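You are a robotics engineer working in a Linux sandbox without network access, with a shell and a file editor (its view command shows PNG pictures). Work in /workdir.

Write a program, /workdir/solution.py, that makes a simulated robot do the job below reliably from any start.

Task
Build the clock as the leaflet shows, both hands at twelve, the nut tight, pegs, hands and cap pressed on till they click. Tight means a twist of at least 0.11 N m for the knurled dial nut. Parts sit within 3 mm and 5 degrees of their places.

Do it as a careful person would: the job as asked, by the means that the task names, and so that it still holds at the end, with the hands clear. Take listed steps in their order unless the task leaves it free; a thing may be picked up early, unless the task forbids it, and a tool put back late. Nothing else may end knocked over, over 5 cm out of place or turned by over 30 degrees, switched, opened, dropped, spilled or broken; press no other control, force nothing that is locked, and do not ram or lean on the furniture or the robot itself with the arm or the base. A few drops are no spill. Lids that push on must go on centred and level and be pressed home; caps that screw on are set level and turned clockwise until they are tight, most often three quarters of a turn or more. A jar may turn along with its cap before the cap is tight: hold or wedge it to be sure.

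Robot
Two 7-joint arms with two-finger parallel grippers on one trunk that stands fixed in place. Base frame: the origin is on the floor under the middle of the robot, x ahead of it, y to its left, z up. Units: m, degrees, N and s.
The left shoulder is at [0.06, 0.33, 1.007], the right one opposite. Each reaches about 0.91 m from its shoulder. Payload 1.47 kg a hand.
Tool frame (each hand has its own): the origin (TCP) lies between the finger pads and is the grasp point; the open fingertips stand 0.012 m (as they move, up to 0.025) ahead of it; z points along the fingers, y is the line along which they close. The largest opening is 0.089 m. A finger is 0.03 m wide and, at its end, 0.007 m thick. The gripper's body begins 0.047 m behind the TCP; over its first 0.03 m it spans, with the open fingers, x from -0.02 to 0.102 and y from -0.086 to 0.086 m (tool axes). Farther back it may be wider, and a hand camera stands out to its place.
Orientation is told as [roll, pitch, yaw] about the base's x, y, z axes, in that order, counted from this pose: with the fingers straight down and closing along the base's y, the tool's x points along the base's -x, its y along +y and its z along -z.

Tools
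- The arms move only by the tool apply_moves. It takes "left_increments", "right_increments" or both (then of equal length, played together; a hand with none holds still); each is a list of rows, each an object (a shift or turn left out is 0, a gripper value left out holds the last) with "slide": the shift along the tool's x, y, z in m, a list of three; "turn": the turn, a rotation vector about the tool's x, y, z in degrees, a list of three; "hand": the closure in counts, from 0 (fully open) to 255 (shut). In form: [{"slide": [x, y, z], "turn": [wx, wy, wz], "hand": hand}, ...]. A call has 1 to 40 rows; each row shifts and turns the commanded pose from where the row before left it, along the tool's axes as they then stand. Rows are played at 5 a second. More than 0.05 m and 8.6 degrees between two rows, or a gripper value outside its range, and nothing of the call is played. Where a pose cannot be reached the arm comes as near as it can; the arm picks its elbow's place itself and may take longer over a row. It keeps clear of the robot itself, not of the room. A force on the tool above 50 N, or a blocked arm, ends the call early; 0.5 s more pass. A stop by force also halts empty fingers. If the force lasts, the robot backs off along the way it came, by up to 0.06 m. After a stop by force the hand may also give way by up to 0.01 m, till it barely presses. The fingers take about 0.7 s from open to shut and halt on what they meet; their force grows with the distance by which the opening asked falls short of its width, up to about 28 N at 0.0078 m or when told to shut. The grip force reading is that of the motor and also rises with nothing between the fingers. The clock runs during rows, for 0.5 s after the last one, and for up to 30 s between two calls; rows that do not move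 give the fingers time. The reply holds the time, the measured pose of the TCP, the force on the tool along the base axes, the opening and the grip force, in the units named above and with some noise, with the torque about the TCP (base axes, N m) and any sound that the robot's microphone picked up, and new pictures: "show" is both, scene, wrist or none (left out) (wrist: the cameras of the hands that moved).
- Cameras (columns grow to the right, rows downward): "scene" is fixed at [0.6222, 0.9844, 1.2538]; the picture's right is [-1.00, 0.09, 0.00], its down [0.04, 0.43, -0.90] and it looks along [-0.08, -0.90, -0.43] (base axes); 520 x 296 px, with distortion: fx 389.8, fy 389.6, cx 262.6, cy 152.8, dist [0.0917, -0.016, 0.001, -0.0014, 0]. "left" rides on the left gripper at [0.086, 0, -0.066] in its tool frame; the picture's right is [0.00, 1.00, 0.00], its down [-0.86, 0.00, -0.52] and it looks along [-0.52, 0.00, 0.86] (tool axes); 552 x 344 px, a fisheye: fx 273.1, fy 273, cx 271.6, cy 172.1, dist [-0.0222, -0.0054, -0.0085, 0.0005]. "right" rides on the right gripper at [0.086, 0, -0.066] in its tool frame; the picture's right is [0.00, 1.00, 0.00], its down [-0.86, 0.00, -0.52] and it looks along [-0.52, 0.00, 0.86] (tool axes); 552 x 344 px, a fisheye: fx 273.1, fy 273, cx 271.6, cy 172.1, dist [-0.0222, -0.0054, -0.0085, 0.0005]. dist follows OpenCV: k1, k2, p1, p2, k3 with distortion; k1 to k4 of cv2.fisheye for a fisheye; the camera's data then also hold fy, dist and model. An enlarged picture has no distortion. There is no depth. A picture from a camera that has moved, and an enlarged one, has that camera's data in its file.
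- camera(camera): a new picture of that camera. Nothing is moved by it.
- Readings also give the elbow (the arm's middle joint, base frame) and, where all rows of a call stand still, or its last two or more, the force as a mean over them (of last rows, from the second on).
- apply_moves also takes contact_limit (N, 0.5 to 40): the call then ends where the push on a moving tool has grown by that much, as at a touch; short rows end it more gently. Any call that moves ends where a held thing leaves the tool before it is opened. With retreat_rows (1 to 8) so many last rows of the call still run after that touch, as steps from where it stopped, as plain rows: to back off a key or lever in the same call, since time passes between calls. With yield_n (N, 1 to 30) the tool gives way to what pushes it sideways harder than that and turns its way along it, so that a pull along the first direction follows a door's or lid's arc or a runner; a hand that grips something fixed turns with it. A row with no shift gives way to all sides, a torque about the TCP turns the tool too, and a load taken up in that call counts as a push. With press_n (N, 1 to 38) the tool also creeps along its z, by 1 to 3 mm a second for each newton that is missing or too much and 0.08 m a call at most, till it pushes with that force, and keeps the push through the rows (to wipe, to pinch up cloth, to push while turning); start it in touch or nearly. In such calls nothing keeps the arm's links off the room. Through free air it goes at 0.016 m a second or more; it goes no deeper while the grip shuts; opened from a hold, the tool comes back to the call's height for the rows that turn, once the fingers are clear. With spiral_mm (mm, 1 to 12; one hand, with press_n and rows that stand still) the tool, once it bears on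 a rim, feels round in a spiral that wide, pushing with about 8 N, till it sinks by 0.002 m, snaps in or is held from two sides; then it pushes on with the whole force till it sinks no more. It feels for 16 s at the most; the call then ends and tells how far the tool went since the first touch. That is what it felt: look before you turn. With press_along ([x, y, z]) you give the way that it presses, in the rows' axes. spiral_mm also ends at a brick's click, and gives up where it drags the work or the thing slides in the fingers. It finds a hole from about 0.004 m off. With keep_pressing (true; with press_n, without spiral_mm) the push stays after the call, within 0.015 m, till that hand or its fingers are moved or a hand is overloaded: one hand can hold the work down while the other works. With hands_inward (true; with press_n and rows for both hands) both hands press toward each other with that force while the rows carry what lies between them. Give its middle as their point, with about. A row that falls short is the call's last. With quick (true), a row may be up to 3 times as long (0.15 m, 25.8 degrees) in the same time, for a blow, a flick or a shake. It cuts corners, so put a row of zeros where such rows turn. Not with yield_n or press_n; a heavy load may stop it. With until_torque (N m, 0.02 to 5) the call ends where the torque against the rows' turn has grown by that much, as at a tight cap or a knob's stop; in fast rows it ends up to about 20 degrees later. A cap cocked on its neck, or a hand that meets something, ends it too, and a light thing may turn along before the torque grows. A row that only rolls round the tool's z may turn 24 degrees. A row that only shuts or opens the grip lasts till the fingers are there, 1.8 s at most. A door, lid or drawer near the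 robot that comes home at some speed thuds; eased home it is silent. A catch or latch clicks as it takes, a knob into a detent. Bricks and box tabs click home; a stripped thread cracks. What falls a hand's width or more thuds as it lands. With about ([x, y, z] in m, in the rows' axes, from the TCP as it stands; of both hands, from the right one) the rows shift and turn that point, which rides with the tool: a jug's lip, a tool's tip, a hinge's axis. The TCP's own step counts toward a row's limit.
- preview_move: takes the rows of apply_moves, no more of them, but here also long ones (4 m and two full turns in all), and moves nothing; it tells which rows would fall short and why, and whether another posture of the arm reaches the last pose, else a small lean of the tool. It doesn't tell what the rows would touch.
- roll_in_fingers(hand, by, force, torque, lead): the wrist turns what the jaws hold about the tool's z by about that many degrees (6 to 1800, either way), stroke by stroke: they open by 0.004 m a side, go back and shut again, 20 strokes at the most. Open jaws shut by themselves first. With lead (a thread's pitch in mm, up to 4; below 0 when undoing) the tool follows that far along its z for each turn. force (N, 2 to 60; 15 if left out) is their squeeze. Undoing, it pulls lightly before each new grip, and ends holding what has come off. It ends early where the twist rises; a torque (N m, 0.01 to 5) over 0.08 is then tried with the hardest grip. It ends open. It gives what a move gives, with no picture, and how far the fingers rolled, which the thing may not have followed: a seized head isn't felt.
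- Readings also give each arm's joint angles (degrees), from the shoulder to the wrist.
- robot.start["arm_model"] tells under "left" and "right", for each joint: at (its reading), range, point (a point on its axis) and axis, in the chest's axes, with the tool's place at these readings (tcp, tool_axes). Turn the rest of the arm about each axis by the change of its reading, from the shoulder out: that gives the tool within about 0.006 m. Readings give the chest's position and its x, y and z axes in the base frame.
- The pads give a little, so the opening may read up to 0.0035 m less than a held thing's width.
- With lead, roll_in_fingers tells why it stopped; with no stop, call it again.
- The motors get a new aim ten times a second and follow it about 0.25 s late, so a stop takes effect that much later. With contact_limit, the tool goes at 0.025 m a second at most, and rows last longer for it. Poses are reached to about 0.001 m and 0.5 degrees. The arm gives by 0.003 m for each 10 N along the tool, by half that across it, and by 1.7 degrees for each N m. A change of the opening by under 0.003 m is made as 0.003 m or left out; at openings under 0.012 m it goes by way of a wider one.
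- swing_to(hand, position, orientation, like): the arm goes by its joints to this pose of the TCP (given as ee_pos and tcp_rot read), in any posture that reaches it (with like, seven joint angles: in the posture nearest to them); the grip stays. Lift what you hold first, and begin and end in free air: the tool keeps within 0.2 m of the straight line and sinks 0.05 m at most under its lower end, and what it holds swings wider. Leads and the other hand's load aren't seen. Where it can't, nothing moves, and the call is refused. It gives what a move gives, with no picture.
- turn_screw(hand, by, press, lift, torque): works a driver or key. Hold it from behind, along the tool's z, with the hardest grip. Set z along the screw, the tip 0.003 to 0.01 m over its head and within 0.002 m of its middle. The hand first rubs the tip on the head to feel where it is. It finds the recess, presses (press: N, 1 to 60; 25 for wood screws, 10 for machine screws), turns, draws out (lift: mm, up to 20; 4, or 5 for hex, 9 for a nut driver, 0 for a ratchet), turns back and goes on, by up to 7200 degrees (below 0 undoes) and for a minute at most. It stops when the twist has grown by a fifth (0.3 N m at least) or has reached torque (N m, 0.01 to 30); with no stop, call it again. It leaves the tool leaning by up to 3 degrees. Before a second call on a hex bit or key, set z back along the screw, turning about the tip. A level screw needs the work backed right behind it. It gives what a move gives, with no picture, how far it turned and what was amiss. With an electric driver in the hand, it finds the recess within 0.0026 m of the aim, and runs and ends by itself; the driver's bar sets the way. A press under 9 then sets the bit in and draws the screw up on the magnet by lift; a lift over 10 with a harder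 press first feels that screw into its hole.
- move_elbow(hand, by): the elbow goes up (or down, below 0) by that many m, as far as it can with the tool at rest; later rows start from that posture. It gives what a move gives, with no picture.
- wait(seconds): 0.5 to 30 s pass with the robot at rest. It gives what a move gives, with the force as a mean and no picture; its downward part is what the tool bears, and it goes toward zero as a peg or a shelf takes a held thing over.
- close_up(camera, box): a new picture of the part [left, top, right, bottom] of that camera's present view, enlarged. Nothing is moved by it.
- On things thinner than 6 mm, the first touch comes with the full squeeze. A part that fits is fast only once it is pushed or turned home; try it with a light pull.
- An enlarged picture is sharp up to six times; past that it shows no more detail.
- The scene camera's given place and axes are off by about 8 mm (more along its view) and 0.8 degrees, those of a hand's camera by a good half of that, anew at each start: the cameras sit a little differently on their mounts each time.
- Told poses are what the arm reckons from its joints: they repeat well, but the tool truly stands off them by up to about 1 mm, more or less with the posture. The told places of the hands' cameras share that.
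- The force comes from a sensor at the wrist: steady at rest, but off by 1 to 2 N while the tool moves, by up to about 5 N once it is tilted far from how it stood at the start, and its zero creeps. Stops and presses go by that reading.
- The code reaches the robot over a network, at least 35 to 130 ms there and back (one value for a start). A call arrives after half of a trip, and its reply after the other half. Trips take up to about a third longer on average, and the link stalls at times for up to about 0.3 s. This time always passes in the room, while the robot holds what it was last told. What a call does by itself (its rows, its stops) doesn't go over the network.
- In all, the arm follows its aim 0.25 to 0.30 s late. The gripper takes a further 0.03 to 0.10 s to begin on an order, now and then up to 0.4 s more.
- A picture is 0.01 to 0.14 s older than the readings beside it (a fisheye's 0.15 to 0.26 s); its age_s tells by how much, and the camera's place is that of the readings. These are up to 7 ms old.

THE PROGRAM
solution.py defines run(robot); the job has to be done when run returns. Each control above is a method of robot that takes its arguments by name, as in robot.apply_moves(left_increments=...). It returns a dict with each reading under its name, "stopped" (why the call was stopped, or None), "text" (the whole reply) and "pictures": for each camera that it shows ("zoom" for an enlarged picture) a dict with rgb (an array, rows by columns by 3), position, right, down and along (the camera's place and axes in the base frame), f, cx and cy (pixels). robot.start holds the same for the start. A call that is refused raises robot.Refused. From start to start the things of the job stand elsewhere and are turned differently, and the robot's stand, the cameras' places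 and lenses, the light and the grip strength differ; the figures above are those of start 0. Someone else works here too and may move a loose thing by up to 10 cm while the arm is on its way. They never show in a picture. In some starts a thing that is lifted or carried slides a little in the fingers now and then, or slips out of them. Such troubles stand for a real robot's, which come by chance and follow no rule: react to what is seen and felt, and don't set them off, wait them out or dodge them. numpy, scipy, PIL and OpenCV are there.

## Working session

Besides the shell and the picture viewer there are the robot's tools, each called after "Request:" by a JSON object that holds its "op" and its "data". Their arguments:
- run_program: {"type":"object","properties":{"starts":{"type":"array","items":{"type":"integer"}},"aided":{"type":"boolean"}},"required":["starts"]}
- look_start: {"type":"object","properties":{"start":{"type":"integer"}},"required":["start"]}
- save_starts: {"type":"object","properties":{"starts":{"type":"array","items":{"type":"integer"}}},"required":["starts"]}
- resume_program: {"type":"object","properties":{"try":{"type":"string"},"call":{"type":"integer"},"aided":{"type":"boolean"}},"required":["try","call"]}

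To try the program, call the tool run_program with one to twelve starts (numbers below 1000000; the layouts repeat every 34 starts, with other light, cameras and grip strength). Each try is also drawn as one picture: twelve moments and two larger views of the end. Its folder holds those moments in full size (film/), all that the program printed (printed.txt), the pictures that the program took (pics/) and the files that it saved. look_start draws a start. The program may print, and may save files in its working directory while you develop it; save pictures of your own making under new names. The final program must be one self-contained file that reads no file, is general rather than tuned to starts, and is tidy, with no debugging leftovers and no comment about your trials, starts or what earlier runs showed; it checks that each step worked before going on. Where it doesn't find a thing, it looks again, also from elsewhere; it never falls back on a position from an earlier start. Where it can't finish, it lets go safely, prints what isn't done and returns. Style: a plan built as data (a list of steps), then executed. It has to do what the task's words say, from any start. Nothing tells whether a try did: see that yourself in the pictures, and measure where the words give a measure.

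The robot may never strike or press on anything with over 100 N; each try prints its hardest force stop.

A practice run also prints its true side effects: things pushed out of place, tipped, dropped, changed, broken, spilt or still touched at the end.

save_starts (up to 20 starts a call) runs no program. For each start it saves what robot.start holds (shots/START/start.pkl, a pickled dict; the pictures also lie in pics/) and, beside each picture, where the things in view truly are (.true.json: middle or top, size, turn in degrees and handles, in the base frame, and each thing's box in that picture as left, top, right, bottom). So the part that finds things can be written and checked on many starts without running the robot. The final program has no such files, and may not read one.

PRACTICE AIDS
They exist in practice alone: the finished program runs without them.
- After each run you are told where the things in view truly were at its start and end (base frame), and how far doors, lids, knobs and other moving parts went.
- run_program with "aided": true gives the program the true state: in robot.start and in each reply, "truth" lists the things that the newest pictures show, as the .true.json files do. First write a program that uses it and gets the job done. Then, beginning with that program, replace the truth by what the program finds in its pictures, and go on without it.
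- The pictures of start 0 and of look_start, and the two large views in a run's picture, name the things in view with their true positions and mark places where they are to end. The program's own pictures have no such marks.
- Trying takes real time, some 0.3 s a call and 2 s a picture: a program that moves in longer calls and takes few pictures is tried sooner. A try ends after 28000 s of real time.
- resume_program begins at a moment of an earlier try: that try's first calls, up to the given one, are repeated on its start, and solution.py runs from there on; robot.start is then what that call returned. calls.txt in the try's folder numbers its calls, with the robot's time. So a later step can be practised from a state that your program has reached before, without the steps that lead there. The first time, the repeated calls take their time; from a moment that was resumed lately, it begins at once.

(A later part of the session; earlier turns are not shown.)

Request:
{"op": "run_program", "data": {"starts": [0,2,4,6,7,8,10,13], "aided": true}}

```text
start 0: the program ran to its end; ended at 92 s after 83 calls; force stops 0; side effects: none; picture: runs/008_start0/film.png
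truly, at the start (base frame, m): clock case middle [0.693, 0.034, 0.76], turned -89.0 degrees; clock movement middle [0.548, 0.281, 0.776], turned -90.0 degrees; printed clock dial middle [0.684, 0.358, 0.785], turned -90.0 degrees; rubber washer middle [0.537, 0.366, 0.759], turned -90.0 degrees; brass washer middle [0.537, 0.438, 0.759], turned -90.0 degrees; teal hour peg middle [0.505, -0.272, 0.75], turned -152.0 degrees; teal hour peg middle [0.547, -0.298, 0.76], turned -145.0 degrees; orange hour peg middle [0.627, -0.226, 0.762], turned -87.0 degrees; teal hour peg middle [0.588, -0.113, 0.756], turned -77.0 degrees; orange hour peg middle [0.693, -0.076, 0.75], turned -32.0 degrees; teal hour peg middle [0.603, -0.165, 0.756], turned -175.0 degrees; teal hour peg middle [0.63, -0.273, 0.762], turned -87.0 degrees; orange hour peg middle [0.645, -0.324, 0.756], turned -108.0 degrees; orange hour peg middle [0.573, -0.181, 0.762], turned -87.0 degrees; knurled dial nut middle [0.774, -0.379, 0.748], turned 60.0 degrees; short hour hand middle [0.754, -0.129, 0.753], turned -87.0 degrees
truly, at the end (base frame, m): clock case middle [0.693, 0.034, 0.76], turned -89.0 degrees; clock movement middle [0.548, 0.281, 0.776], turned -90.0 degrees; printed clock dial middle [0.684, 0.358, 0.785], turned -90.0 degrees; rubber washer middle [0.537, 0.366, 0.759], turned -90.0 degrees; brass washer middle [0.537, 0.438, 0.759], turned -90.0 degrees; teal hour peg middle [0.505, -0.272, 0.75], turned -152.0 degrees; teal hour peg middle [0.547, -0.298, 0.76], turned -145.0 degrees; orange hour peg middle [0.627, -0.226, 0.762], turned -87.0 degrees; teal hour peg middle [0.622, -0.131, 0.762], turned -87.0 degrees; teal hour peg middle [0.588, -0.113, 0.756], turned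 -77.0 degrees; orange hour peg middle [0.693, -0.076, 0.75], turned -32.0 degrees; teal hour peg middle [0.603, -0.165, 0.756], turned -175.0 degrees; teal hour peg middle [0.63, -0.273, 0.762], turned -87.0 degrees; orange hour peg middle [0.645, -0.324, 0.756], turned -108.0 degrees; teal hour peg middle [0.692, -0.162, 0.756], turned 34.0 degrees; teal hour peg middle [0.68, -0.223, 0.762], turned -87.0 degrees
.1] None t 39.0 j [32.9, 26.1, -1.3, 98.4, -9.3, 31.3, 18.9]
right go [0.6379 0.0139 0.9237] [   0.   25. -160.] -> [0.6379 0.0151 0.9237] [0.3, 25.0, -160.0] None t 41.4 j [32.9, 26.1, -1.2, 98.3, -9.2, 31.5, 18.8]
right go [0.6379 0.0139 0.9237] [   0.   25. -160.] -> [0.6379 0.0148 0.9237] [-0.2, 25.2, -160.3] None t 44.4 j [32.5, 26.0, -1.0, 98.7, -8.8, 30.9, 18.5]
right go [0.6379 0.0139 0.9237] [   0.   25. -160.] -> [0.6379 0.0148 0.9236] [-0.2, 25.2, -160.3] None t 47.1 j [32.5, 26.0, -1.0, 98.7, -8.8, 30.9, 18.5]
right go [ 0.5 -0.4  1. ] [  0.  25. 180.] -> [ 0.4995 -0.399   0.9993] [0.0, 25.0, -179.9] None t 51.6 j [10.6, -23.5, -20.0, 142.4, -6.4, 35.2, -5.3]
left go [0.6398 0.0588 0.9237] [  0.  25. 155.] -> [0.6399 0.0601 0.9241] [-0.1, 25.1, 155.2] None t 54.6 j [13.3, 20.2, 12.5, 108.1, -8.9, 27.3, 6.3]
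left go [0.5998 0.1088 0.9237] [  0.  25. 155.] -> [0.601  0.1078 0.9244] [-0.1, 25.1, 155.1] None t 58.1 j [8.0, 10.7, 14.4, 121.3, -3.4, 23.3, -0.5]
left go [0.5998 0.0088 0.9237] [  0.  25. 155.] -> [0.6004 0.0096 0.9232] [-0.1, 25.0, 155.1] None t 61.8 j [19.1, 18.4, 12.6, 110.7, -14.0, 27.0, 16.5]
left go [0.6416 0.058  0.8637] [  0.  25. 155.] -> [0.6421 0.0573 0.8641] [-0.1, 25.1, 155.1] None t 65.2 j [13.9, 26.5, 11.5, 109.6, -13.3, 19.7, 9.8]
left go [0.6081 0.019  0.911 ] [   0.   35. -170.] -> [0.6085 0.0196 0.9112] [-0.1, 35.0, -170.0] None t 68.5 j [49.7, 21.3, -17.1, 109.5, -38.2, 29.8, 75.3]
left go [0.6499 0.1087 0.911 ] [  0.  35. 120.] -> [0.6501 0.1088 0.9117] [-0.1, 35.1, 120.1] None t 72.8 j [-33.1, 31.8, 54.1, 111.8, 1.0, 23.5, -49.9]
left go [0.68   0.04   0.9333] [  0.  10. 155.] -> [0.6802 0.0402 0.9333] [-0.1, 10.2, 154.8] None t 77.0 j [9.7, 39.0, 22.9, 73.0, -16.7, 60.8, 8.5]
left go [0.6398 0.0588 0.9237] [  0.  25. 155.] -> [0.6402 0.0594 0.9238] [0.0, 25.0, 154.9] None t 79.9 j [2.6, 21.8, 24.1, 107.5, -16.9, 28.3, 11.3]
left go [0.6398 0.0588 0.9237] [  0.  25. 155.] -> [0.6402 0.0594 0.9238] [0.0, 24.9, 154.8] None t 82.2 j [2.6, 21.8, 24.2, 107.4, -16.8, 28.5, 11.2]
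left go [0.6398 0.0588 0.9237] [  0.  25. 155.] -> [0.6402 0.0594 0.9238] [0.0, 24.9, 154.8] None t 85.2 j [2.6, 21.8, 24.2, 107.4, -16.8, 28.5, 11.2]
left go [0.6398 0.0588 0.9237] [  0.  25. 155.] -> [0.6402 0.0594 0.9238] [0.0, 24.9, 154.8] None t 88.1 j [2.6, 21.8, 24.2, 107.4, -16.8, 28.5, 11.2]
left go [0.5  0.35 1.  ] [  0.  25. 180.] -> [0.4995 0.3506 0.9996] [0.1, 24.9, 180.0] None t 92.0 j [-15.2, -23.7, 11.5, 143.3, 10.9, 35.5, -11.2]

start 2: the program ran to its end; ended at 90 s after 83 calls; force stops 0; side effects: none; picture: runs/008_start2/film.png
truly, at the start (base frame, m): clock case middle [0.649, 0.151, 0.761], turned -83.0 degrees; clock movement middle [0.489, 0.358, 0.778], turned -85.0 degrees; printed clock dial middle [0.629, 0.455, 0.788], turned -85.0 degrees; rubber washer middle [0.469, 0.45, 0.76], turned -85.0 degrees; brass washer middle [0.462, 0.527, 0.76], turned -85.0 degrees; teal hour peg middle [0.572, -0.168, 0.756], turned 84.0 degrees; teal hour peg middle [0.54, -0.227, 0.756], turned 20.0 degrees; orange hour peg middle [0.605, -0.151, 0.763], turned -83.0 degrees; teal hour peg middle [0.581, -0.026, 0.756], turned -44.0 degrees; teal hour peg middle [0.481, 0.007, 0.75], turned 163.0 degrees; orange hour peg middle [0.649, -0.007, 0.757], turned -26.0 degrees; teal hour peg middle [0.593, -0.089, 0.756], turned -31.0 degrees; teal hour peg middle [0.62, -0.23, 0.756], turned -21.0 degrees; orange hour peg middle [0.668, -0.223, 0.756], turned -29.0 degrees; teal hour peg middle [0.655, -0.093, 0.763], turned -83.0 degrees; teal hour peg middle [0.645, -0.152, 0.756], turned -14.0 degrees
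truly, at the end (base frame, m): clock case middle [0.649, 0.151, 0.761], turned -83.0 degrees; clock movement middle [0.489, 0.358, 0.778], turned -85.0 degrees; printed clock dial middle [0.629, 0.455, 0.788], turned -85.0 degrees; rubber washer middle [0.469, 0.45, 0.76], turned -85.0 degrees; brass washer middle [0.462, 0.527, 0.76], turned -85.0 degrees; teal hour peg middle [0.572, -0.168, 0.756], turned 84.0 degrees; teal hour peg middle [0.54, -0.227, 0.756], turned 20.0 degrees; orange hour peg middle [0.605, -0.151, 0.763], turned -83.0 degrees; teal hour peg middle [0.581, -0.026, 0.756], turned -44.0 degrees; teal hour peg middle [0.481, 0.007, 0.75], turned 163.0 degrees; orange hour peg middle [0.649, -0.007, 0.757], turned -26.0 degrees; teal hour peg middle [0.593, -0.089, 0.756], turned -31.0 degrees; teal hour peg middle [0.62, -0.23, 0.756], turned -21.0 degrees; orange hour peg middle [0.668, -0.223, 0.756], turned -29.0 degrees; teal hour peg middle [0.655, -0.093, 0.763], turned -83.0 degrees; teal hour peg middle [0.645, -0.152, 0.756], turned -14.0 degrees
.9246] [0.0, 25.1, -159.8] None t 39.8 j [30.8, 34.1, 15.5, 86.0, -27.9, 40.3, 40.0]
right go [0.5939 0.1309 0.9247] [   0.   25. -160.] -> [0.594  0.1312 0.9246] [0.0, 25.0, -159.8] None t 42.2 j [30.8, 34.1, 15.5, 86.0, -27.9, 40.3, 40.0]
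right go [0.5939 0.1309 0.9247] [   0.   25. -160.] -> [0.594  0.1314 0.9241] [0.0, 25.1, -159.9] None t 45.1 j [30.8, 34.1, 15.4, 86.1, -27.9, 40.2, 40.0]
right go [0.5939 0.1309 0.9247] [   0.   25. -160.] -> [0.5937 0.1312 0.9241] [0.0, 25.1, -159.9] None t 47.9 j [30.8, 34.1, 15.4, 86.1, -27.9, 40.2, 40.0]
right go [ 0.5 -0.4  1. ] [  0.  25. 180.] -> [ 0.4997 -0.3999  0.9995] [-0.3, 25.1, -180.0] None t 52.7 j [1.7, -22.6, -11.7, 142.5, 0.1, 34.9, -10.3]
left go [0.5958 0.1758 0.9247] [  0.  25. 155.] -> [0.5953 0.1767 0.9248] [0.0, 24.8, 155.0] None t 55.1 j [9.5, 5.8, 6.0, 126.9, 8.9, 23.2, -17.0]
left go [0.5558 0.2258 0.9247] [  0.  25. 155.] -> [0.5567 0.2256 0.9252] [0.0, 24.9, 154.9] None t 58.6 j [6.7, -2.8, 4.5, 136.7, 15.9, 22.6, -27.3]
left go [0.5558 0.1258 0.9247] [  0.  25. 155.] -> [0.5559 0.1262 0.9248] [0.0, 25.0, 155.0] None t 62.2 j [11.6, 2.0, 10.6, 131.9, 2.4, 21.2, -4.9]
left go [0.5976 0.175  0.8647] [  0.  25. 155.] -> [0.5981 0.1747 0.8648] [0.2, 24.9, 154.8] None t 64.8 j [5.9, 13.2, 10.1, 129.0, 8.8, 13.5, -18.1]
left go [0.5641 0.136  0.912 ] [   0.   35. -170.] -> [0.5647 0.1365 0.9122] [-0.1, 35.1, -170.1] None t 68.2 j [43.3, 4.6, -20.3, 131.2, -51.2, 22.0, 77.9]
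left go [0.6059 0.2257 0.912 ] [  0.  35. 120.] -> [0.6068 0.226  0.912 ] [0.1, 35.1, 119.9] None t 72.4 j [-10.2, 10.8, 14.0, 121.2, 46.7, 37.4, -92.2]
left go [0.636  0.157  0.9343] [  0.  10. 155.] -> [0.6362 0.1579 0.934 ] [0.1, 10.2, 155.2] None t 75.9 j [13.0, 19.5, 3.6, 100.2, 0.5, 50.2, -8.9]
left go [0.5958 0.1758 0.9247] [  0.  25. 155.] -> [0.5959 0.1768 0.9246] [0.2, 25.1, 155.1] None t 78.7 j [9.8, 5.8, 5.6, 127.0, 9.5, 22.8, -17.6]
left go [0.5958 0.1758 0.9247] [  0.  25. 155.] -> [0.5958 0.1767 0.9246] [0.2, 25.0, 155.1] None t 81.1 j [9.9, 5.8, 5.6, 126.9, 9.5, 22.9, -17.6]
left go [0.5958 0.1758 0.9247] [  0.  25. 155.] -> [0.5958 0.1767 0.9245] [0.2, 25.0, 155.1] None t 84.0 j [9.9, 5.8, 5.6, 126.9, 9.5, 22.9, -17.6]
left go [0.5958 0.1758 0.9247] [  0.  25. 155.] -> [0.5958 0.1767 0.9245] [0.2, 25.0, 155.1] None t 86.8 j [9.9, 5.8, 5.6, 126.9, 9.5, 22.9, -17.6]
left go [0.5  0.35 1.  ] [  0.  25. 180.] -> [0.4997 0.3514 1.0004] [-0.1, 24.9, -179.9] None t 90.2 j [-1.7, -23.3, -1.4, 143.4, 1.1, 35.0, -3.8]

start 4: the program ran to its end; ended at 91 s after 83 calls; force stops 0; side effects: none; picture: runs/008_start4/film.png
truly, at the start (base frame, m): clock case middle [0.75, -0.084, 0.765], turned -95.0 degrees; clock movement middle [0.644, 0.166, 0.782], turned -90.0 degrees; printed clock dial middle [0.787, 0.247, 0.791], turned -90.0 degrees; rubber washer middle [0.632, 0.256, 0.764], turned -90.0 degrees; brass washer middle [0.632, 0.331, 0.764], turned -90.0 degrees; teal hour peg middle [0.582, -0.356, 0.768], turned -95.0 degrees; teal hour peg middle [0.582, -0.384, 0.761], turned -22.0 degrees; orange hour peg middle [0.632, -0.337, 0.761], turned -74.0 degrees; teal hour peg middle [0.631, -0.208, 0.755], turned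 9.0 degrees; teal hour peg middle [0.573, -0.188, 0.755], turned -51.0 degrees; orange hour peg middle [0.677, -0.259, 0.761], turned -33.0 degrees; teal hour peg middle [0.665, -0.285, 0.761], turned -39.0 degrees; teal hour peg middle [0.609, -0.399, 0.761], turned -73.0 degrees; orange hour peg middle [0.681, -0.431, 0.761], turned 10.0 degrees; teal hour peg middle [0.718, -0.302, 0.761], turned -104.0 degrees; teal hour peg middle [0.691, -0.365, 0.768], turned -95.0 degrees
truly, at the end (base frame, m): clock case middle [0.75, -0.084, 0.765], turned -95.0 degrees; clock movement middle [0.644, 0.166, 0.782], turned -90.0 degrees; printed clock dial middle [0.787, 0.247, 0.791], turned -90.0 degrees; rubber washer middle [0.632, 0.256, 0.764], turned -90.0 degrees; brass washer middle [0.632, 0.331, 0.764], turned -90.0 degrees; teal hour peg middle [0.582, -0.356, 0.768], turned -95.0 degrees; teal hour peg middle [0.582, -0.384, 0.761], turned -22.0 degrees; orange hour peg middle [0.632, -0.337, 0.761], turned -74.0 degrees; teal hour peg middle [0.631, -0.208, 0.755], turned 9.0 degrees; teal hour peg middle [0.573, -0.188, 0.755], turned -51.0 degrees; orange hour peg middle [0.677, -0.259, 0.761], turned -33.0 degrees; teal hour peg middle [0.665, -0.285, 0.761], turned -39.0 degrees; teal hour peg middle [0.609, -0.399, 0.761], turned -73.0 degrees; orange hour peg middle [0.681, -0.431, 0.761], turned 10.0 degrees; teal hour peg middle [0.718, -0.302, 0.761], turned -104.0 degrees; teal hour peg middle [0.691, -0.365, 0.768], turned -95.0 degrees
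 [ 0.6949 -0.1041  0.9287] [   0.   25. -160.] -> [ 0.6948 -0.1037  0.929 ] [0.0, 25.0, -160.2] None t 39.1 j [25.3, 25.7, -6.4, 98.5, 5.1, 31.0, -3.5]
right go [ 0.6949 -0.1041  0.9287] [   0.   25. -160.] -> [ 0.6948 -0.1037  0.929 ] [0.0, 25.0, -160.2] None t 42.0 j [25.3, 25.7, -6.4, 98.5, 5.1, 31.0, -3.5]
right go [ 0.6949 -0.1041  0.9287] [   0.   25. -160.] -> [ 0.6948 -0.1037  0.929 ] [0.0, 25.0, -160.2] None t 44.9 j [25.3, 25.7, -6.4, 98.5, 5.1, 31.0, -3.5]
right go [ 0.5 -0.4  1. ] [  0.  25. 180.] -> [ 0.5004 -0.3992  0.9995] [0.1, 24.8, -179.8] None t 49.8 j [9.5, -23.1, -18.9, 142.1, -5.8, 35.4, -5.7]
left go [ 0.6968 -0.0592  0.9287] [  0.  25. 155.] -> [ 0.6962 -0.0599  0.928 ] [0.1, 25.1, 154.8] None t 52.9 j [20.7, 41.7, 16.5, 74.1, -20.1, 41.6, 17.9]
left go [ 0.6568 -0.0092  0.9287] [  0.  25. 155.] -> [ 0.6558 -0.0097  0.9274] [0.1, 25.1, 154.8] None t 55.6 j [14.9, 29.2, 17.9, 94.8, -18.5, 33.2, 16.9]
left go [ 0.6568 -0.1092  0.9287] [  0.  25. 155.] -> [ 0.6567 -0.1093  0.9281] [-0.1, 25.0, 155.0] None t 59.4 j [27.0, 40.8, 15.1, 75.2, -22.2, 42.1, 24.9]
left go [ 0.6986 -0.06    0.8687] [  0.  25. 155.] -> [ 0.6983 -0.0614  0.8685] [-0.1, 25.0, 155.0] None t 62.9 j [21.8, 46.2, 14.4, 76.2, -21.8, 35.1, 19.9]
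left go [ 0.6651 -0.099   0.916 ] [   0.   35. -170.] -> [ 0.666  -0.0983  0.9158] [0.1, 35.0, -170.1] None t 66.3 j [46.1, 43.3, -7.3, 73.1, -31.4, 45.2, 70.4]
left go [ 0.7069 -0.0093  0.916 ] [  0.  35. 120.] -> [ 0.7071 -0.0091  0.9161] [-0.2, 35.1, 120.1] None t 70.5 j [-9.4, 46.1, 44.6, 86.0, -15.3, 29.9, -31.2]
left go [ 0.737  -0.078   0.9383] [  0.  10. 155.] -> [ 0.7293 -0.0593  0.9326] [1.4, 16.2, 146.8] None t 74.6 j [24.9, 67.4, 21.9, 23.9, -18.9, 74.0, 0.1]
left go [ 0.6968 -0.0592  0.9287] [  0.  25. 155.] -> [ 0.6929 -0.0364  0.9174] [1.9, 31.2, 147.4] None t 78.3 j [11.9, 37.3, 21.7, 88.3, -17.3, 26.2, 6.3]
left go [ 0.6968 -0.0592  0.9287] [  0.  25. 155.] -> [ 0.693  -0.0366  0.9179] [1.9, 31.2, 147.4] None t 80.7 j [11.9, 37.2, 21.7, 88.3, -17.3, 26.2, 6.3]
left go [ 0.6968 -0.0592  0.9287] [  0.  25. 155.] -> [ 0.6934 -0.0369  0.9173] [1.9, 31.2, 147.4] None t 83.6 j [11.9, 37.4, 21.7, 88.1, -17.3, 26.3, 6.3]
left go [ 0.6968 -0.0592  0.9287] [  0.  25. 155.] -> [ 0.6934 -0.0369  0.9174] [1.9, 31.2, 147.4] None t 86.5 j [11.9, 37.4, 21.7, 88.1, -17.3, 26.3, 6.3]
left go [0.5  0.35 1.  ] [  0.  25. 180.] -> [0.5565 0.4012 0.944 ] [4.4, 29.9, 173.4] None t 91.1 j [-33.6, -6.8, 23.4, 137.6, 37.2, 25.4, -48.1]

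start 6: the program ran to its end; ended at 93 s after 83 calls; force stops 0; side effects: none; picture: runs/008_start6/film.png
truly, at the start (base frame, m): clock case middle [0.746, -0.048, 0.753], turned -86.0 degrees; clock movement middle [0.625, 0.205, 0.77], turned -87.0 degrees; printed clock dial middle [0.77, 0.296, 0.78], turned -87.0 degrees; rubber washer middle [0.609, 0.298, 0.752], turned -87.0 degrees; brass washer middle [0.605, 0.375, 0.752], turned -87.0 degrees; teal hour peg middle [0.61, -0.365, 0.748], turned 67.0 degrees; teal hour peg middle [0.635, -0.436, 0.748], turned -47.0 degrees; orange hour peg middle [0.661, -0.34, 0.756], turned -78.0 degrees; teal hour peg middle [0.639, -0.239, 0.756], turned -78.0 degrees; teal hour peg middle [0.575, -0.224, 0.749], turned -23.0 degrees; orange hour peg middle [0.686, -0.208, 0.748], turned -54.0 degrees; teal hour peg middle [0.67, -0.29, 0.748], turned 0.0 degrees; teal hour peg middle [0.658, -0.389, 0.748], turned -57.0 degrees; orange hour peg middle [0.745, -0.391, 0.748], turned -112.0 degrees; teal hour peg middle [0.733, -0.279, 0.748], turned 32.0 degrees; teal hour peg middle [0.717, -0.328, 0.756], turned -78.0 degrees
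truly, at the end (base frame, m): clock case middle [0.746, -0.048, 0.753], turned -86.0 degrees; clock movement middle [0.625, 0.205, 0.77], turned -87.0 degrees; printed clock dial middle [0.77, 0.296, 0.78], turned -87.0 degrees; rubber washer middle [0.609, 0.298, 0.752], turned -87.0 degrees; teal hour peg middle [0.61, -0.365, 0.748], turned 67.0 degrees; teal hour peg middle [0.635, -0.436, 0.748], turned -47.0 degrees; orange hour peg middle [0.661, -0.34, 0.756], turned -78.0 degrees; teal hour peg middle [0.639, -0.239, 0.756], turned -78.0 degrees; teal hour peg middle [0.575, -0.224, 0.749], turned -23.0 degrees; orange hour peg middle [0.686, -0.208, 0.748], turned -54.0 degrees; teal hour peg middle [0.67, -0.29, 0.748], turned 0.0 degrees; teal hour peg middle [0.658, -0.389, 0.748], turned -57.0 degrees; orange hour peg middle [0.745, -0.391, 0.748], turned -112.0 degrees; teal hour peg middle [0.733, -0.279, 0.748], turned 32.0 degrees; teal hour peg middle [0.717, -0.328, 0.756], turned -78.0 degrees; orange hour peg middle [0.579, -0.304, 0.748], turned 24.0 degrees
1.1]
right go [ 0.6909 -0.0681  0.9167] [   0.   25. -160.] -> [ 0.6911 -0.067   0.9164] [0.2, 24.9, -159.8] None t 41.7 j [28.4, 28.5, -6.4, 96.4, 2.9, 30.4, 1.1]
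right go [ 0.6909 -0.0681  0.9167] [   0.   25. -160.] -> [ 0.6911 -0.0671  0.9164] [0.2, 24.9, -159.8] None t 44.6 j [28.4, 28.5, -6.4, 96.4, 2.9, 30.4, 1.1]
right go [ 0.6909 -0.0681  0.9167] [   0.   25. -160.] -> [ 0.6911 -0.0671  0.9164] [0.2, 24.9, -159.8] None t 47.4 j [28.4, 28.5, -6.4, 96.4, 2.9, 30.4, 1.1]
right go [ 0.5 -0.4  1. ] [  0.  25. 180.] -> [ 0.4999 -0.4     0.9999] [0.1, 25.0, -180.0] None t 51.6 j [10.9, -23.5, -20.3, 142.3, -6.8, 35.2, -4.9]
left go [ 0.6928 -0.0232  0.9167] [  0.  25. 155.] -> [ 0.6925 -0.0235  0.9161] [0.1, 25.0, 155.0] None t 54.3 j [17.5, 37.5, 15.8, 83.0, -18.2, 36.6, 15.4]
left go [0.6528 0.0268 0.9167] [  0.  25. 155.] -> [0.6526 0.0266 0.9166] [0.1, 25.1, 155.1] None t 57.1 j [11.7, 26.1, 17.3, 101.3, -16.1, 29.2, 13.1]
left go [ 0.6528 -0.0732  0.9167] [  0.  25. 155.] -> [ 0.6529 -0.0726  0.9168] [0.1, 25.1, 155.1] None t 60.8 j [23.7, 35.8, 14.5, 85.3, -20.5, 36.3, 22.8]
left go [ 0.6946 -0.024   0.8567] [  0.  25. 155.] -> [ 0.6944 -0.0253  0.8571] [0.1, 25.1, 155.0] None t 64.2 j [18.7, 42.4, 13.7, 84.8, -20.3, 29.8, 17.4]
left go [ 0.6611 -0.063   0.904 ] [   0.   35. -170.] -> [ 0.6609 -0.0623  0.9036] [0.3, 35.1, -169.8] None t 67.4 j [46.7, 38.2, -10.9, 84.1, -31.8, 38.5, 71.4]
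left go [0.7029 0.0267 0.904 ] [  0.  35. 120.] -> [0.7026 0.026  0.9036] [0.2, 35.1, 120.2] None t 71.6 j [-15.8, 45.2, 47.2, 91.5, -14.6, 28.0, -34.7]
left go [ 0.733  -0.042   0.9263] [  0.  10. 155.] -> [ 0.7289 -0.0343  0.9238] [0.8, 12.7, 151.0] None t 75.9 j [24.0, 67.8, 21.1, 23.2, -19.4, 77.6, 3.1]
left go [ 0.6928 -0.0232  0.9167] [  0.  25. 155.] -> [ 0.6908 -0.0138  0.9116] [1.0, 28.0, 151.5] None t 79.5 j [4.9, 38.1, 29.3, 88.4, -28.7, 31.6, 16.9]
left go [ 0.6928 -0.0232  0.9167] [  0.  25. 155.] -> [ 0.6913 -0.0126  0.9115] [1.0, 28.0, 151.5] None t 82.7 j [4.8, 38.1, 29.4, 88.4, -28.7, 31.6, 16.8]
left go [ 0.6928 -0.0232  0.9167] [  0.  25. 155.] -> [ 0.6912 -0.0127  0.9115] [1.0, 27.9, 151.5] None t 85.6 j [4.8, 38.1, 29.3, 88.4, -28.7, 31.6, 16.8]
left go [ 0.6928 -0.0232  0.9167] [  0.  25. 155.] -> [ 0.6912 -0.0127  0.9115] [1.0, 27.9, 151.5] None t 88.4 j [4.8, 38.1, 29.4, 88.4, -28.7, 31.6, 16.8]
left go [0.5  0.35 1.  ] [  0.  25. 180.] -> [0.5215 0.3753 0.9754] [2.2, 27.4, 176.9] None t 92.6 j [-31.3, -18.4, 23.6, 142.3, 28.5, 30.6, -32.3]

start 7: the program ran to its end; ended at 90 s after 83 calls; force stops 0; side effects: none; picture: runs/008_start7/film.png
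truly, at the start (base frame, m): clock case middle [0.673, 0.002, 0.746], turned -87.0 degrees; clock movement middle [0.574, 0.254, 0.762], turned -90.0 degrees; printed clock dial middle [0.708, 0.328, 0.77], turned -90.0 degrees; rubber washer middle [0.564, 0.338, 0.745], turned -90.0 degrees; brass washer middle [0.564, 0.407, 0.745], turned -90.0 degrees; teal hour peg middle [0.55, -0.251, 0.749], turned -91.0 degrees; teal hour peg middle [0.529, -0.318, 0.742], turned -140.0 degrees; orange hour peg middle [0.601, -0.252, 0.749], turned -91.0 degrees; teal hour peg middle [0.572, -0.106, 0.737], turned -158.0 degrees; teal hour peg middle [0.504, -0.099, 0.737], turned -5.0 degrees; orange hour peg middle [0.652, -0.106, 0.737], turned -147.0 degrees; teal hour peg middle [0.603, -0.206, 0.749], turned -91.0 degrees; teal hour peg middle [0.6, -0.298, 0.749], turned -91.0 degrees; orange hour peg middle [0.651, -0.3, 0.749], turned -91.0 degrees; teal hour peg middle [0.653, -0.207, 0.749], turned -91.0 degrees; teal hour peg middle [0.636, -0.272, 0.742], turned -133.0 degrees
truly, at the end (base frame, m): clock case middle [0.673, 0.002, 0.746], turned -87.0 degrees; clock movement middle [0.574, 0.254, 0.762], turned -90.0 degrees; printed clock dial middle [0.708, 0.328, 0.77], turned -90.0 degrees; rubber washer middle [0.564, 0.338, 0.745], turned -90.0 degrees; brass washer middle [0.564, 0.407, 0.745], turned -90.0 degrees; teal hour peg middle [0.55, -0.251, 0.749], turned -91.0 degrees; teal hour peg middle [0.529, -0.318, 0.742], turned -140.0 degrees; orange hour peg middle [0.601, -0.252, 0.749], turned -91.0 degrees; teal hour peg middle [0.572, -0.106, 0.737], turned -158.0 degrees; teal hour peg middle [0.504, -0.099, 0.737], turned -5.0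 degrees; orange hour peg middle [0.652, -0.106, 0.737], turned -147.0 degrees; teal hour peg middle [0.603, -0.206, 0.749], turned -91.0 degrees; teal hour peg middle [0.6, -0.298, 0.749], turned -91.0 degrees; orange hour peg middle [0.651, -0.3, 0.749], turned -91.0 degrees; teal hour peg middle [0.653, -0.207, 0.749], turned -91.0 degrees; teal hour peg middle [0.636, -0.272, 0.742], turned -133.0 degrees
.7, 108.4, -4.3, 26.0, 13.8]
right go [ 0.6179 -0.0181  0.9097] [   0.   25. -160.] -> [ 0.6177 -0.0173  0.9098] [0.0, 24.8, -159.9] None t 40.5 j [36.1, 21.3, -6.7, 108.4, -4.3, 26.0, 13.8]
right go [ 0.6179 -0.0181  0.9097] [   0.   25. -160.] -> [ 0.6177 -0.0174  0.9098] [0.0, 24.8, -159.9] None t 43.3 j [36.1, 21.3, -6.7, 108.4, -4.3, 26.0, 13.8]
right go [ 0.6179 -0.0181  0.9097] [   0.   25. -160.] -> [ 0.6177 -0.0174  0.9098] [0.0, 24.8, -159.9] None t 46.3 j [36.1, 21.3, -6.7, 108.4, -4.3, 26.0, 13.8]
right go [ 0.5 -0.4  1. ] [  0.  25. 180.] -> [ 0.5001 -0.3996  1.0001] [0.0, 25.1, 179.9] None t 50.5 j [15.0, -24.2, -24.2, 142.3, -9.9, 35.4, -2.5]
left go [0.6198 0.0268 0.9097] [  0.  25. 155.] -> [0.6194 0.0281 0.9102] [0.1, 25.1, 155.3] None t 53.7 j [15.3, 21.0, 14.0, 109.6, -14.0, 25.6, 13.9]
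left go [0.5798 0.0768 0.9097] [  0.  25. 155.] -> [0.5806 0.0768 0.9094] [0.1, 25.1, 155.3] None t 57.2 j [9.9, 11.2, 16.1, 123.4, -8.9, 20.9, 7.9]
left go [ 0.5798 -0.0232  0.9097] [  0.  25. 155.] -> [ 0.58   -0.0241  0.9096] [-0.1, 24.9, 154.9] None t 60.3 j [21.9, 20.0, 13.7, 110.6, -19.1, 26.4, 24.1]
left go [0.6216 0.026  0.8497] [  0.  25. 155.] -> [0.6227 0.0266 0.8492] [-0.1, 24.9, 154.9] None t 63.1 j [16.5, 27.7, 12.0, 110.4, -19.3, 18.3, 17.9]
left go [ 0.5881 -0.013   0.897 ] [   0.   35. -170.] -> [ 0.588  -0.0133  0.8974] [0.2, 35.2, -170.1] None t 66.5 j [49.8, 22.9, -12.9, 108.4, -42.2, 31.7, 81.9]
left go [0.6299 0.0767 0.897 ] [  0.  35. 120.] -> [0.6304 0.0773 0.8969] [0.1, 35.1, 120.1] None t 70.7 j [-34.2, 35.3, 58.1, 115.0, -11.9, 19.3, -37.9]
left go [0.66   0.008  0.9193] [  0.  10. 155.] -> [0.6607 0.0075 0.9192] [-0.1, 10.0, 154.9] None t 74.3 j [9.6, 40.0, 27.6, 75.0, -21.3, 59.7, 14.3]
left go [0.6198 0.0268 0.9097] [  0.  25. 155.] -> [0.6206 0.0271 0.91  ] [0.0, 25.0, 155.1] None t 77.0 j [2.8, 23.2, 27.6, 108.6, -24.6, 27.3, 20.9]
left go [0.6198 0.0268 0.9097] [  0.  25. 155.] -> [0.6207 0.0267 0.9098] [0.0, 24.9, 155.0] None t 79.3 j [2.8, 23.3, 27.7, 108.4, -24.5, 27.6, 20.7]
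left go [0.6198 0.0268 0.9097] [  0.  25. 155.] -> [0.6207 0.0267 0.9098] [0.0, 24.9, 155.0] None t 82.2 j [2.8, 23.3, 27.7, 108.4, -24.5, 27.6, 20.7]
left go [0.6198 0.0268 0.9097] [  0.  25. 155.] -> [0.6207 0.0267 0.9098] [0.0, 24.9, 155.0] None t 85.0 j [2.8, 23.3, 27.7, 108.4, -24.5, 27.6, 20.7]
left go [0.5  0.35 1.  ] [  0.  25. 180.] -> [0.5004 0.3495 0.9996] [-0.2, 25.2, 179.9] None t 89.6 j [-17.6, -23.9, 14.1, 143.4, 12.2, 35.1, -11.9]

start 8: the program ran to its end; ended at 88 s after 83 calls; force stops 0; side effects: none; picture: runs/008_start8/film.png
truly, at the start (base frame, m): clock case middle [0.691, -0.024, 0.759], turned -87.0 degrees; clock movement middle [0.595, 0.258, 0.775], turned -92.0 degrees; printed clock dial middle [0.737, 0.33, 0.784], turned -92.0 degrees; rubber washer middle [0.587, 0.345, 0.758], turned -92.0 degrees; brass washer middle [0.59, 0.418, 0.758], turned -92.0 degrees; teal hour peg middle [0.567, -0.264, 0.755], turned -55.0 degrees; teal hour peg middle [0.568, -0.361, 0.755], turned 87.0 degrees; orange hour peg middle [0.638, -0.294, 0.755], turned 78.0 degrees; teal hour peg middle [0.65, -0.155, 0.755], turned -48.0 degrees; teal hour peg middle [0.568, -0.15, 0.755], turned 144.0 degrees; orange hour peg middle [0.698, -0.124, 0.754], turned 101.0 degrees; teal hour peg middle [0.636, -0.222, 0.762], turned -92.0 degrees; teal hour peg middle [0.624, -0.347, 0.755], turned -16.0 degrees; orange hour peg middle [0.687, -0.361, 0.755], turned 12.0 degrees; teal hour peg middle [0.73, -0.206, 0.755], turned -8.0 degrees; teal hour peg middle [0.68, -0.257, 0.755], turned -62.0 degrees
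truly, at the end (base frame, m): clock case middle [0.691, -0.024, 0.759], turned -87.0 degrees; clock movement middle [0.595, 0.258, 0.775], turned -92.0 degrees; printed clock dial middle [0.737, 0.33, 0.784], turned -92.0 degrees; rubber washer middle [0.587, 0.345, 0.758], turned -92.0 degrees; brass washer middle [0.59, 0.418, 0.758], turned -92.0 degrees; teal hour peg middle [0.567, -0.264, 0.755], turned -55.0 degrees; teal hour peg middle [0.568, -0.361, 0.755], turned 87.0 degrees; orange hour peg middle [0.638, -0.294, 0.755], turned 78.0 degrees; teal hour peg middle [0.65, -0.155, 0.755], turned -48.0 degrees; teal hour peg middle [0.568, -0.15, 0.755], turned 144.0 degrees; orange hour peg middle [0.698, -0.124, 0.754], turned 101.0 degrees; teal hour peg middle [0.636, -0.222, 0.762], turned -92.0 degrees; teal hour peg middle [0.624, -0.347, 0.755], turned -16.0 degrees; orange hour peg middle [0.687, -0.361, 0.755], turned 12.0 degrees; teal hour peg middle [0.73, -0.206, 0.755], turned -8.0 degrees; teal hour peg middle [0.68, -0.257, 0.755], turned -62.0 degrees
-> [ 0.6355 -0.0435  0.9228] [-0.1, 24.9, -159.9] None t 39.4 j [31.5, 20.7, -4.9, 107.0, -2.6, 27.7, 9.2]
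right go [ 0.6359 -0.0441  0.9227] [   0.   25. -160.] -> [ 0.6355 -0.0435  0.9227] [-0.1, 24.9, -159.9] None t 42.2 j [31.5, 20.7, -4.9, 107.0, -2.6, 27.7, 9.2]
right go [ 0.6359 -0.0441  0.9227] [   0.   25. -160.] -> [ 0.6355 -0.0436  0.9227] [-0.1, 24.9, -159.9] None t 44.8 j [31.5, 20.7, -4.9, 107.0, -2.6, 27.7, 9.2]
right go [ 0.5 -0.4  1. ] [  0.  25. 180.] -> [ 0.4995 -0.4     0.9995] [-0.1, 25.2, 180.0] None t 48.8 j [14.0, -24.2, -23.4, 142.5, -9.0, 35.2, -3.4]
left go [6.378e-01 8.000e-04 9.227e-01] [  0.  25. 155.] -> [0.6378 0.0013 0.9235] [0.1, 24.9, 155.0] None t 51.9 j [16.6, 25.2, 15.0, 101.0, -15.5, 30.4, 15.5]
left go [0.5978 0.0508 0.9227] [  0.  25. 155.] -> [0.5979 0.0506 0.9231] [0.0, 25.0, 155.0] None t 55.4 j [11.4, 14.8, 16.7, 116.2, -11.6, 24.9, 11.0]
left go [ 0.5978 -0.0492  0.9227] [  0.  25. 155.] -> [ 0.5982 -0.0484  0.9224] [0.0, 25.1, 155.0] None t 58.9 j [23.1, 24.1, 14.3, 102.4, -19.7, 30.8, 24.8]
left go [ 0.6396 -0.      0.8627] [  0.  25. 155.] -> [ 0.6398 -0.001   0.8619] [0.0, 25.0, 155.0] None t 62.2 j [18.1, 31.1, 12.7, 102.7, -19.9, 22.9, 19.3]
left go [ 0.6061 -0.039   0.91  ] [   0.   35. -170.] -> [ 0.607  -0.0384  0.9098] [0.2, 35.1, -169.7] None t 65.4 j [47.1, 27.0, -8.8, 99.8, -39.6, 36.5, 79.2]
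left go [0.6479 0.0507 0.91  ] [  0.  35. 120.] -> [0.6486 0.0506 0.9102] [-0.2, 34.9, 119.9] None t 69.6 j [-26.2, 35.8, 53.4, 108.2, -10.9, 22.2, -36.3]
left go [ 0.678  -0.018   0.9323] [  0.  10. 155.] -> [ 0.6786 -0.0179  0.932 ] [0.2, 10.0, 155.3] None t 73.0 j [15.7, 46.3, 24.5, 61.3, -20.3, 66.0, 13.7]
left go [6.378e-01 8.000e-04 9.227e-01] [  0.  25. 155.] -> [0.638  0.0012 0.9227] [0.0, 25.1, 155.2] None t 75.6 j [8.2, 26.7, 24.7, 100.6, -23.7, 31.5, 21.0]
left go [6.378e-01 8.000e-04 9.227e-01] [  0.  25. 155.] -> [6.381e-01 5.000e-04 9.223e-01] [0.1, 24.9, 155.1] None t 77.9 j [8.2, 26.9, 24.8, 100.3, -23.5, 31.8, 20.8]
left go [6.378e-01 8.000e-04 9.227e-01] [  0.  25. 155.] -> [6.381e-01 5.000e-04 9.223e-01] [0.1, 24.9, 155.1] None t 80.7 j [8.2, 26.9, 24.8, 100.3, -23.5, 31.8, 20.8]
left go [6.378e-01 8.000e-04 9.227e-01] [  0.  25. 155.] -> [6.381e-01 5.000e-04 9.223e-01] [0.1, 24.9, 155.1] None t 83.3 j [8.2, 26.9, 24.8, 100.3, -23.5, 31.8, 20.8]
left go [0.5  0.35 1.  ] [  0.  25. 180.] -> [0.5009 0.3493 0.999 ] [-0.3, 25.0, 179.6] None t 88.1 j [-13.9, -23.4, 10.6, 143.3, 9.4, 35.1, -10.0]

start 10: the program ran to its end; ended at 98 s after 83 calls; force stops 0; side effects: none; picture: runs/008_start10/film.png
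truly, at the start (base frame, m): clock case middle [0.746, -0.105, 0.756], turned -89.0 degrees; clock movement middle [0.618, 0.176, 0.772], turned -82.0 degrees; printed clock dial middle [0.745, 0.272, 0.781], turned -82.0 degrees; rubber washer middle [0.595, 0.26, 0.755], turned -82.0 degrees; brass washer middle [0.585, 0.332, 0.755], turned -82.0 degrees; teal hour peg middle [0.605, -0.337, 0.752], turned -8.0 degrees; teal hour peg middle [0.61, -0.378, 0.751], turned 22.0 degrees; orange hour peg middle [0.663, -0.331, 0.751], turned -51.0 degrees; teal hour peg middle [0.685, -0.247, 0.758], turned -88.0 degrees; teal hour peg middle [0.61, -0.256, 0.751], turned -29.0 degrees; orange hour peg middle [0.727, -0.226, 0.751], turned 35.0 degrees; teal hour peg middle [0.663, -0.274, 0.751], turned 29.0 degrees; teal hour peg middle [0.655, -0.422, 0.751], turned -81.0 degrees; orange hour peg middle [0.729, -0.385, 0.751], turned -22.0 degrees; teal hour peg middle [0.71, -0.296, 0.751], turned -85.0 degrees; teal hour peg middle [0.756, -0.322, 0.751], turned -81.0 degrees
truly, at the end (base frame, m): clock case middle [0.746, -0.105, 0.756], turned -89.0 degrees; clock movement middle [0.618, 0.176, 0.772], turned -82.0 degrees; printed clock dial middle [0.745, 0.272, 0.781], turned -82.0 degrees; rubber washer middle [0.595, 0.26, 0.755], turned -82.0 degrees; teal hour peg middle [0.605, -0.337, 0.752], turned -8.0 degrees; teal hour peg middle [0.61, -0.378, 0.751], turned 22.0 degrees; orange hour peg middle [0.663, -0.331, 0.751], turned -51.0 degrees; teal hour peg middle [0.685, -0.247, 0.758], turned -88.0 degrees; teal hour peg middle [0.61, -0.256, 0.751], turned -29.0 degrees; orange hour peg middle [0.727, -0.226, 0.751], turned 35.0 degrees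; teal hour peg middle [0.663, -0.274, 0.751], turned 29.0 degrees; teal hour peg middle [0.655, -0.422, 0.751], turned -81.0 degrees; orange hour peg middle [0.729, -0.385, 0.751], turned -22.0 degrees; teal hour peg middle [0.71, -0.296, 0.751], turned -85.0 degrees; teal hour peg middle [0.756, -0.322, 0.751], turned -81.0 degrees; orange hour peg middle [0.633, -0.297, 0.758], turned -88.0 degrees
6909 -0.1251  0.9197] [   0.   25. -160.] -> [ 0.6908 -0.1251  0.9194] [0.0, 25.0, -159.9] None t 43.0 j [26.5, 24.7, -9.5, 102.0, 9.4, 28.9, -8.6]
right go [ 0.6909 -0.1251  0.9197] [   0.   25. -160.] -> [ 0.6908 -0.1251  0.9194] [0.0, 25.0, -159.9] None t 46.2 j [26.5, 24.7, -9.5, 102.0, 9.4, 28.9, -8.6]
right go [ 0.6909 -0.1251  0.9197] [   0.   25. -160.] -> [ 0.6908 -0.1251  0.9194] [0.0, 25.0, -159.9] None t 49.3 j [26.5, 24.7, -9.5, 102.0, 9.4, 28.9, -8.6]
right go [ 0.5 -0.4  1. ] [  0.  25. 180.] -> [ 0.5013 -0.3988  0.9992] [0.3, 25.0, -179.7] None t 54.0 j [12.1, -23.4, -21.3, 142.2, -7.8, 35.2, -4.2]
left go [ 0.6928 -0.0802  0.9197] [  0.  25. 155.] -> [ 0.6936 -0.0795  0.9197] [0.1, 25.0, 155.0] None t 57.6 j [22.7, 44.5, 16.6, 70.8, -21.7, 42.5, 20.2]
left go [ 0.6528 -0.0302  0.9197] [  0.  25. 155.] -> [ 0.6532 -0.031   0.9195] [0.1, 25.0, 155.0] None t 61.3 j [17.0, 31.6, 17.8, 92.2, -20.6, 33.9, 20.1]
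left go [ 0.6528 -0.1302  0.9197] [  0.  25. 155.] -> [ 0.6538 -0.1293  0.9197] [0.1, 25.0, 155.0] None t 65.1 j [28.8, 43.7, 15.3, 71.6, -23.3, 43.1, 26.7]
left go [ 0.6946 -0.081   0.8597] [  0.  25. 155.] -> [ 0.6947 -0.0808  0.8599] [0.2, 25.0, 155.0] None t 67.9 j [23.4, 48.7, 14.7, 73.4, -23.0, 35.6, 21.8]
left go [ 0.6611 -0.12    0.907 ] [   0.   35. -170.] -> [ 0.661  -0.1198  0.9067] [0.0, 34.9, -169.9] None t 71.4 j [47.3, 46.7, -6.8, 68.5, -31.4, 47.4, 71.6]
left go [ 0.7029 -0.0303  0.907 ] [  0.  35. 120.] -> [ 0.7032 -0.0303  0.9062] [0.1, 35.1, 120.0] None t 76.5 j [-7.1, 48.2, 44.3, 84.6, -17.8, 29.2, -28.6]
left go [ 0.733  -0.099   0.9293] [  0.  10. 155.] -> [ 0.7245 -0.0777  0.9214] [1.7, 17.0, 145.7] None t 80.6 j [25.1, 67.2, 23.7, 27.0, -20.4, 70.8, 0.8]
left go [ 0.6928 -0.0802  0.9197] [  0.  25. 155.] -> [ 0.6882 -0.0542  0.9073] [1.8, 32.3, 146.4] None t 83.6 j [10.3, 39.7, 25.4, 87.8, -24.3, 24.6, 11.0]
left go [ 0.6928 -0.0802  0.9197] [  0.  25. 155.] -> [ 0.6881 -0.055   0.9072] [1.9, 32.1, 146.3] None t 86.9 j [10.4, 39.8, 25.5, 87.6, -24.1, 25.0, 10.9]
left go [ 0.6928 -0.0802  0.9197] [  0.  25. 155.] -> [ 0.6882 -0.0548  0.9072] [1.9, 32.1, 146.3] None t 90.1 j [10.3, 39.8, 25.5, 87.6, -24.1, 25.0, 10.9]
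left go [ 0.6928 -0.0802  0.9197] [  0.  25. 155.] -> [ 0.6883 -0.0548  0.9072] [1.9, 32.1, 146.3] None t 93.1 j [10.3, 39.8, 25.5, 87.6, -24.1, 25.0, 10.9]
left go [0.5  0.35 1.  ] [  0.  25. 180.] -> [0.5659 0.4062 0.9357] [5.2, 30.6, 172.5] None t 97.7 j [-58.4, -4.8, 47.3, 135.4, 43.3, 26.1, -55.1]

start 13: the program ran to its end; ended at 92 s after 83 calls; force stops 0; side effects: none; picture: runs/008_start13/film.png
truly, at the start (base frame, m): clock case middle [0.674, -0.027, 0.751], turned -88.0 degrees; clock movement middle [0.5, 0.211, 0.767], turned -84.0 degrees; printed clock dial middle [0.631, 0.303, 0.776], turned -84.0 degrees; rubber washer middle [0.48, 0.297, 0.75], turned -84.0 degrees; brass washer middle [0.473, 0.369, 0.75], turned -84.0 degrees; teal hour peg middle [0.54, -0.342, 0.748], turned 16.0 degrees; teal hour peg middle [0.586, -0.405, 0.747], turned 21.0 degrees; orange hour peg middle [0.596, -0.33, 0.747], turned -72.0 degrees; teal hour peg middle [0.587, -0.161, 0.741], turned -102.0 degrees; teal hour peg middle [0.537, -0.174, 0.741], turned 33.0 degrees; orange hour peg middle [0.646, -0.196, 0.747], turned -10.0 degrees; teal hour peg middle [0.603, -0.254, 0.747], turned 71.0 degrees; teal hour peg middle [0.615, -0.386, 0.747], turned -16.0 degrees; orange hour peg middle [0.681, -0.358, 0.754], turned -82.0 degrees; teal hour peg middle [0.699, -0.281, 0.747], turned 115.0 degrees; teal hour peg middle [0.686, -0.332, 0.747], turned 31.0 degrees
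truly, at the end (base frame, m): clock case middle [0.674, -0.027, 0.751], turned -88.0 degrees; clock movement middle [0.5, 0.211, 0.767], turned -84.0 degrees; printed clock dial middle [0.631, 0.303, 0.776], turned -84.0 degrees; rubber washer middle [0.48, 0.297, 0.75], turned -84.0 degrees; teal hour peg middle [0.54, -0.342, 0.748], turned 16.0 degrees; teal hour peg middle [0.586, -0.405, 0.747], turned 21.0 degrees; orange hour peg middle [0.596, -0.33, 0.747], turned -72.0 degrees; teal hour peg middle [0.587, -0.161, 0.741], turned -102.0 degrees; teal hour peg middle [0.537, -0.174, 0.741], turned 33.0 degrees; orange hour peg middle [0.646, -0.196, 0.747], turned -10.0 degrees; teal hour peg middle [0.603, -0.254, 0.747], turned 71.0 degrees; teal hour peg middle [0.615, -0.386, 0.747], turned -16.0 degrees; orange hour peg middle [0.681, -0.358, 0.754], turned -82.0 degrees; teal hour peg middle [0.699, -0.281, 0.747], turned 115.0 degrees; teal hour peg middle [0.686, -0.332, 0.747], turned 31.0 degrees; orange hour peg middle [0.562, -0.276, 0.754], turned -82.0 degrees
 0.9147] [   0.   25. -160.] -> [ 0.619  -0.0462  0.9146] [-0.1, 25.0, -160.2] None t 41.8 j [36.1, 18.7, -9.1, 111.7, -1.0, 25.2, 9.0]
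right go [ 0.6189 -0.0471  0.9147] [   0.   25. -160.] -> [ 0.6191 -0.0463  0.9146] [-0.1, 25.0, -160.2] None t 44.7 j [36.1, 18.7, -9.1, 111.7, -1.0, 25.1, 9.0]
right go [ 0.6189 -0.0471  0.9147] [   0.   25. -160.] -> [ 0.6191 -0.0462  0.9146] [-0.1, 25.0, -160.2] None t 47.5 j [36.1, 18.7, -9.1, 111.7, -1.0, 25.1, 9.0]
right go [ 0.5 -0.4  1. ] [  0.  25. 180.] -> [ 0.4995 -0.399   0.9996] [-0.2, 25.2, -179.8] None t 51.5 j [17.7, -24.9, -26.9, 142.4, -11.5, 35.4, -1.7]
left go [ 0.6208 -0.0022  0.9147] [  0.  25. 155.] -> [ 0.6212 -0.0013  0.9151] [-0.1, 25.1, 154.9] None t 54.6 j [16.3, 23.6, 16.0, 105.0, -17.9, 28.2, 18.6]
left go [0.5808 0.0478 0.9147] [  0.  25. 155.] -> [0.5813 0.049  0.9153] [-0.1, 25.2, 155.0] None t 57.6 j [10.8, 13.1, 17.9, 120.0, -13.4, 22.9, 13.6]
left go [ 0.5808 -0.0522  0.9147] [  0.  25. 155.] -> [ 0.5805 -0.0519  0.9138] [-0.2, 25.1, 154.9] None t 61.2 j [23.0, 22.8, 15.4, 105.9, -22.3, 29.0, 28.3]
left go [ 0.6226 -0.003   0.8547] [  0.  25. 155.] -> [ 0.6229 -0.0037  0.8545] [-0.1, 25.1, 154.8] None t 63.8 j [18.0, 29.7, 13.4, 106.3, -23.0, 20.9, 22.9]
left go [ 0.5891 -0.042   0.902 ] [   0.   35. -170.] -> [ 0.5892 -0.042   0.902 ] [0.2, 35.2, -170.1] None t 67.1 j [49.6, 25.6, -10.1, 103.1, -41.1, 35.2, 82.0]
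left go [0.6309 0.0477 0.902 ] [  0.  35. 120.] -> [0.6311 0.048  0.9011] [-0.3, 35.0, 119.8] None t 71.9 j [-28.3, 35.1, 55.3, 112.6, -12.9, 19.2, -34.3]
left go [ 0.661  -0.021   0.9243] [  0.  10. 155.] -> [ 0.6618 -0.0203  0.9248] [0.2, 10.1, 155.1] None t 76.0 j [14.1, 43.0, 26.1, 68.7, -21.0, 62.5, 15.7]
left go [ 0.6208 -0.0022  0.9147] [  0.  25. 155.] -> [ 0.6217 -0.0023  0.9143] [-0.2, 24.9, 155.1] None t 79.4 j [6.2, 25.8, 27.6, 103.8, -27.3, 30.4, 25.0]
left go [ 0.6208 -0.0022  0.9147] [  0.  25. 155.] -> [ 0.6206 -0.002   0.9144] [-0.2, 24.9, 155.1] None t 82.5 j [6.2, 25.6, 27.6, 104.1, -27.3, 30.3, 25.0]
left go [ 0.6208 -0.0022  0.9147] [  0.  25. 155.] -> [ 0.6206 -0.002   0.9145] [-0.2, 24.9, 155.1] None t 85.5 j [6.2, 25.6, 27.6, 104.1, -27.3, 30.3, 25.0]
left go [ 0.6208 -0.0022  0.9147] [  0.  25. 155.] -> [ 0.6206 -0.002   0.9145] [-0.2, 24.9, 155.1] None t 88.1 j [6.2, 25.6, 27.6, 104.1, -27.3, 30.3, 25.0]
left go [0.5  0.35 1.  ] [  0.  25. 180.] -> [0.4993 0.351  0.9996] [0.3, 25.0, -179.8] None t 92.1 j [-14.3, -23.7, 10.6, 143.4, 10.3, 35.3, -10.6]
```

```bash
cd /workdir; ls -lt runs | head -12; ls -l runs/*start13/
```

```text
total 52
drwxr-xr-x 4 agent agent 4096 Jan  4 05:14 008_start6
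drwxr-xr-x 4 agent agent 4096 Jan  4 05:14 008_start13
drwxr-xr-x 4 agent agent 4096 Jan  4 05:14 008_start10
drwxr-xr-x 4 agent agent 4096 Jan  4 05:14 008_start2
drwxr-xr-x 4 agent agent 4096 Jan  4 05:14 008_start4
drwxr-xr-x 4 agent agent 4096 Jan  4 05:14 008_start7
drwxr-xr-x 4 agent agent 4096 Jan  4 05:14 008_start0
drwxr-xr-x 4 agent agent 4096 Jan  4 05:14 008_start8
drwxr-xr-x 4 agent agent 4096 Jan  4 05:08 007_start9
drwxr-xr-x 4 agent agent 4096 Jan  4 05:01 005_start9
drwxr-xr-x 4 agent agent 4096 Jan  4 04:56 004_start1
total 27968
-rw-r--r-- 1 agent agent     1524 Jan  1  1970 calls.txt
drwxr-xr-x 2 agent agent     4096 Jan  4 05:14 film
-rw-r--r-- 1 agent agent  1474065 Jan  1  1970 film.png
-rw-r--r-- 1 agent agent 27135617 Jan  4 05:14 log.pkl
drwxr-xr-x 2 agent agent     4096 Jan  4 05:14 pics
-rw-r--r-- 1 agent agent     4661 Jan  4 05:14 printed.txt
-rw-r--r-- 1 agent agent     7820 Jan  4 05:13 solution.py
```

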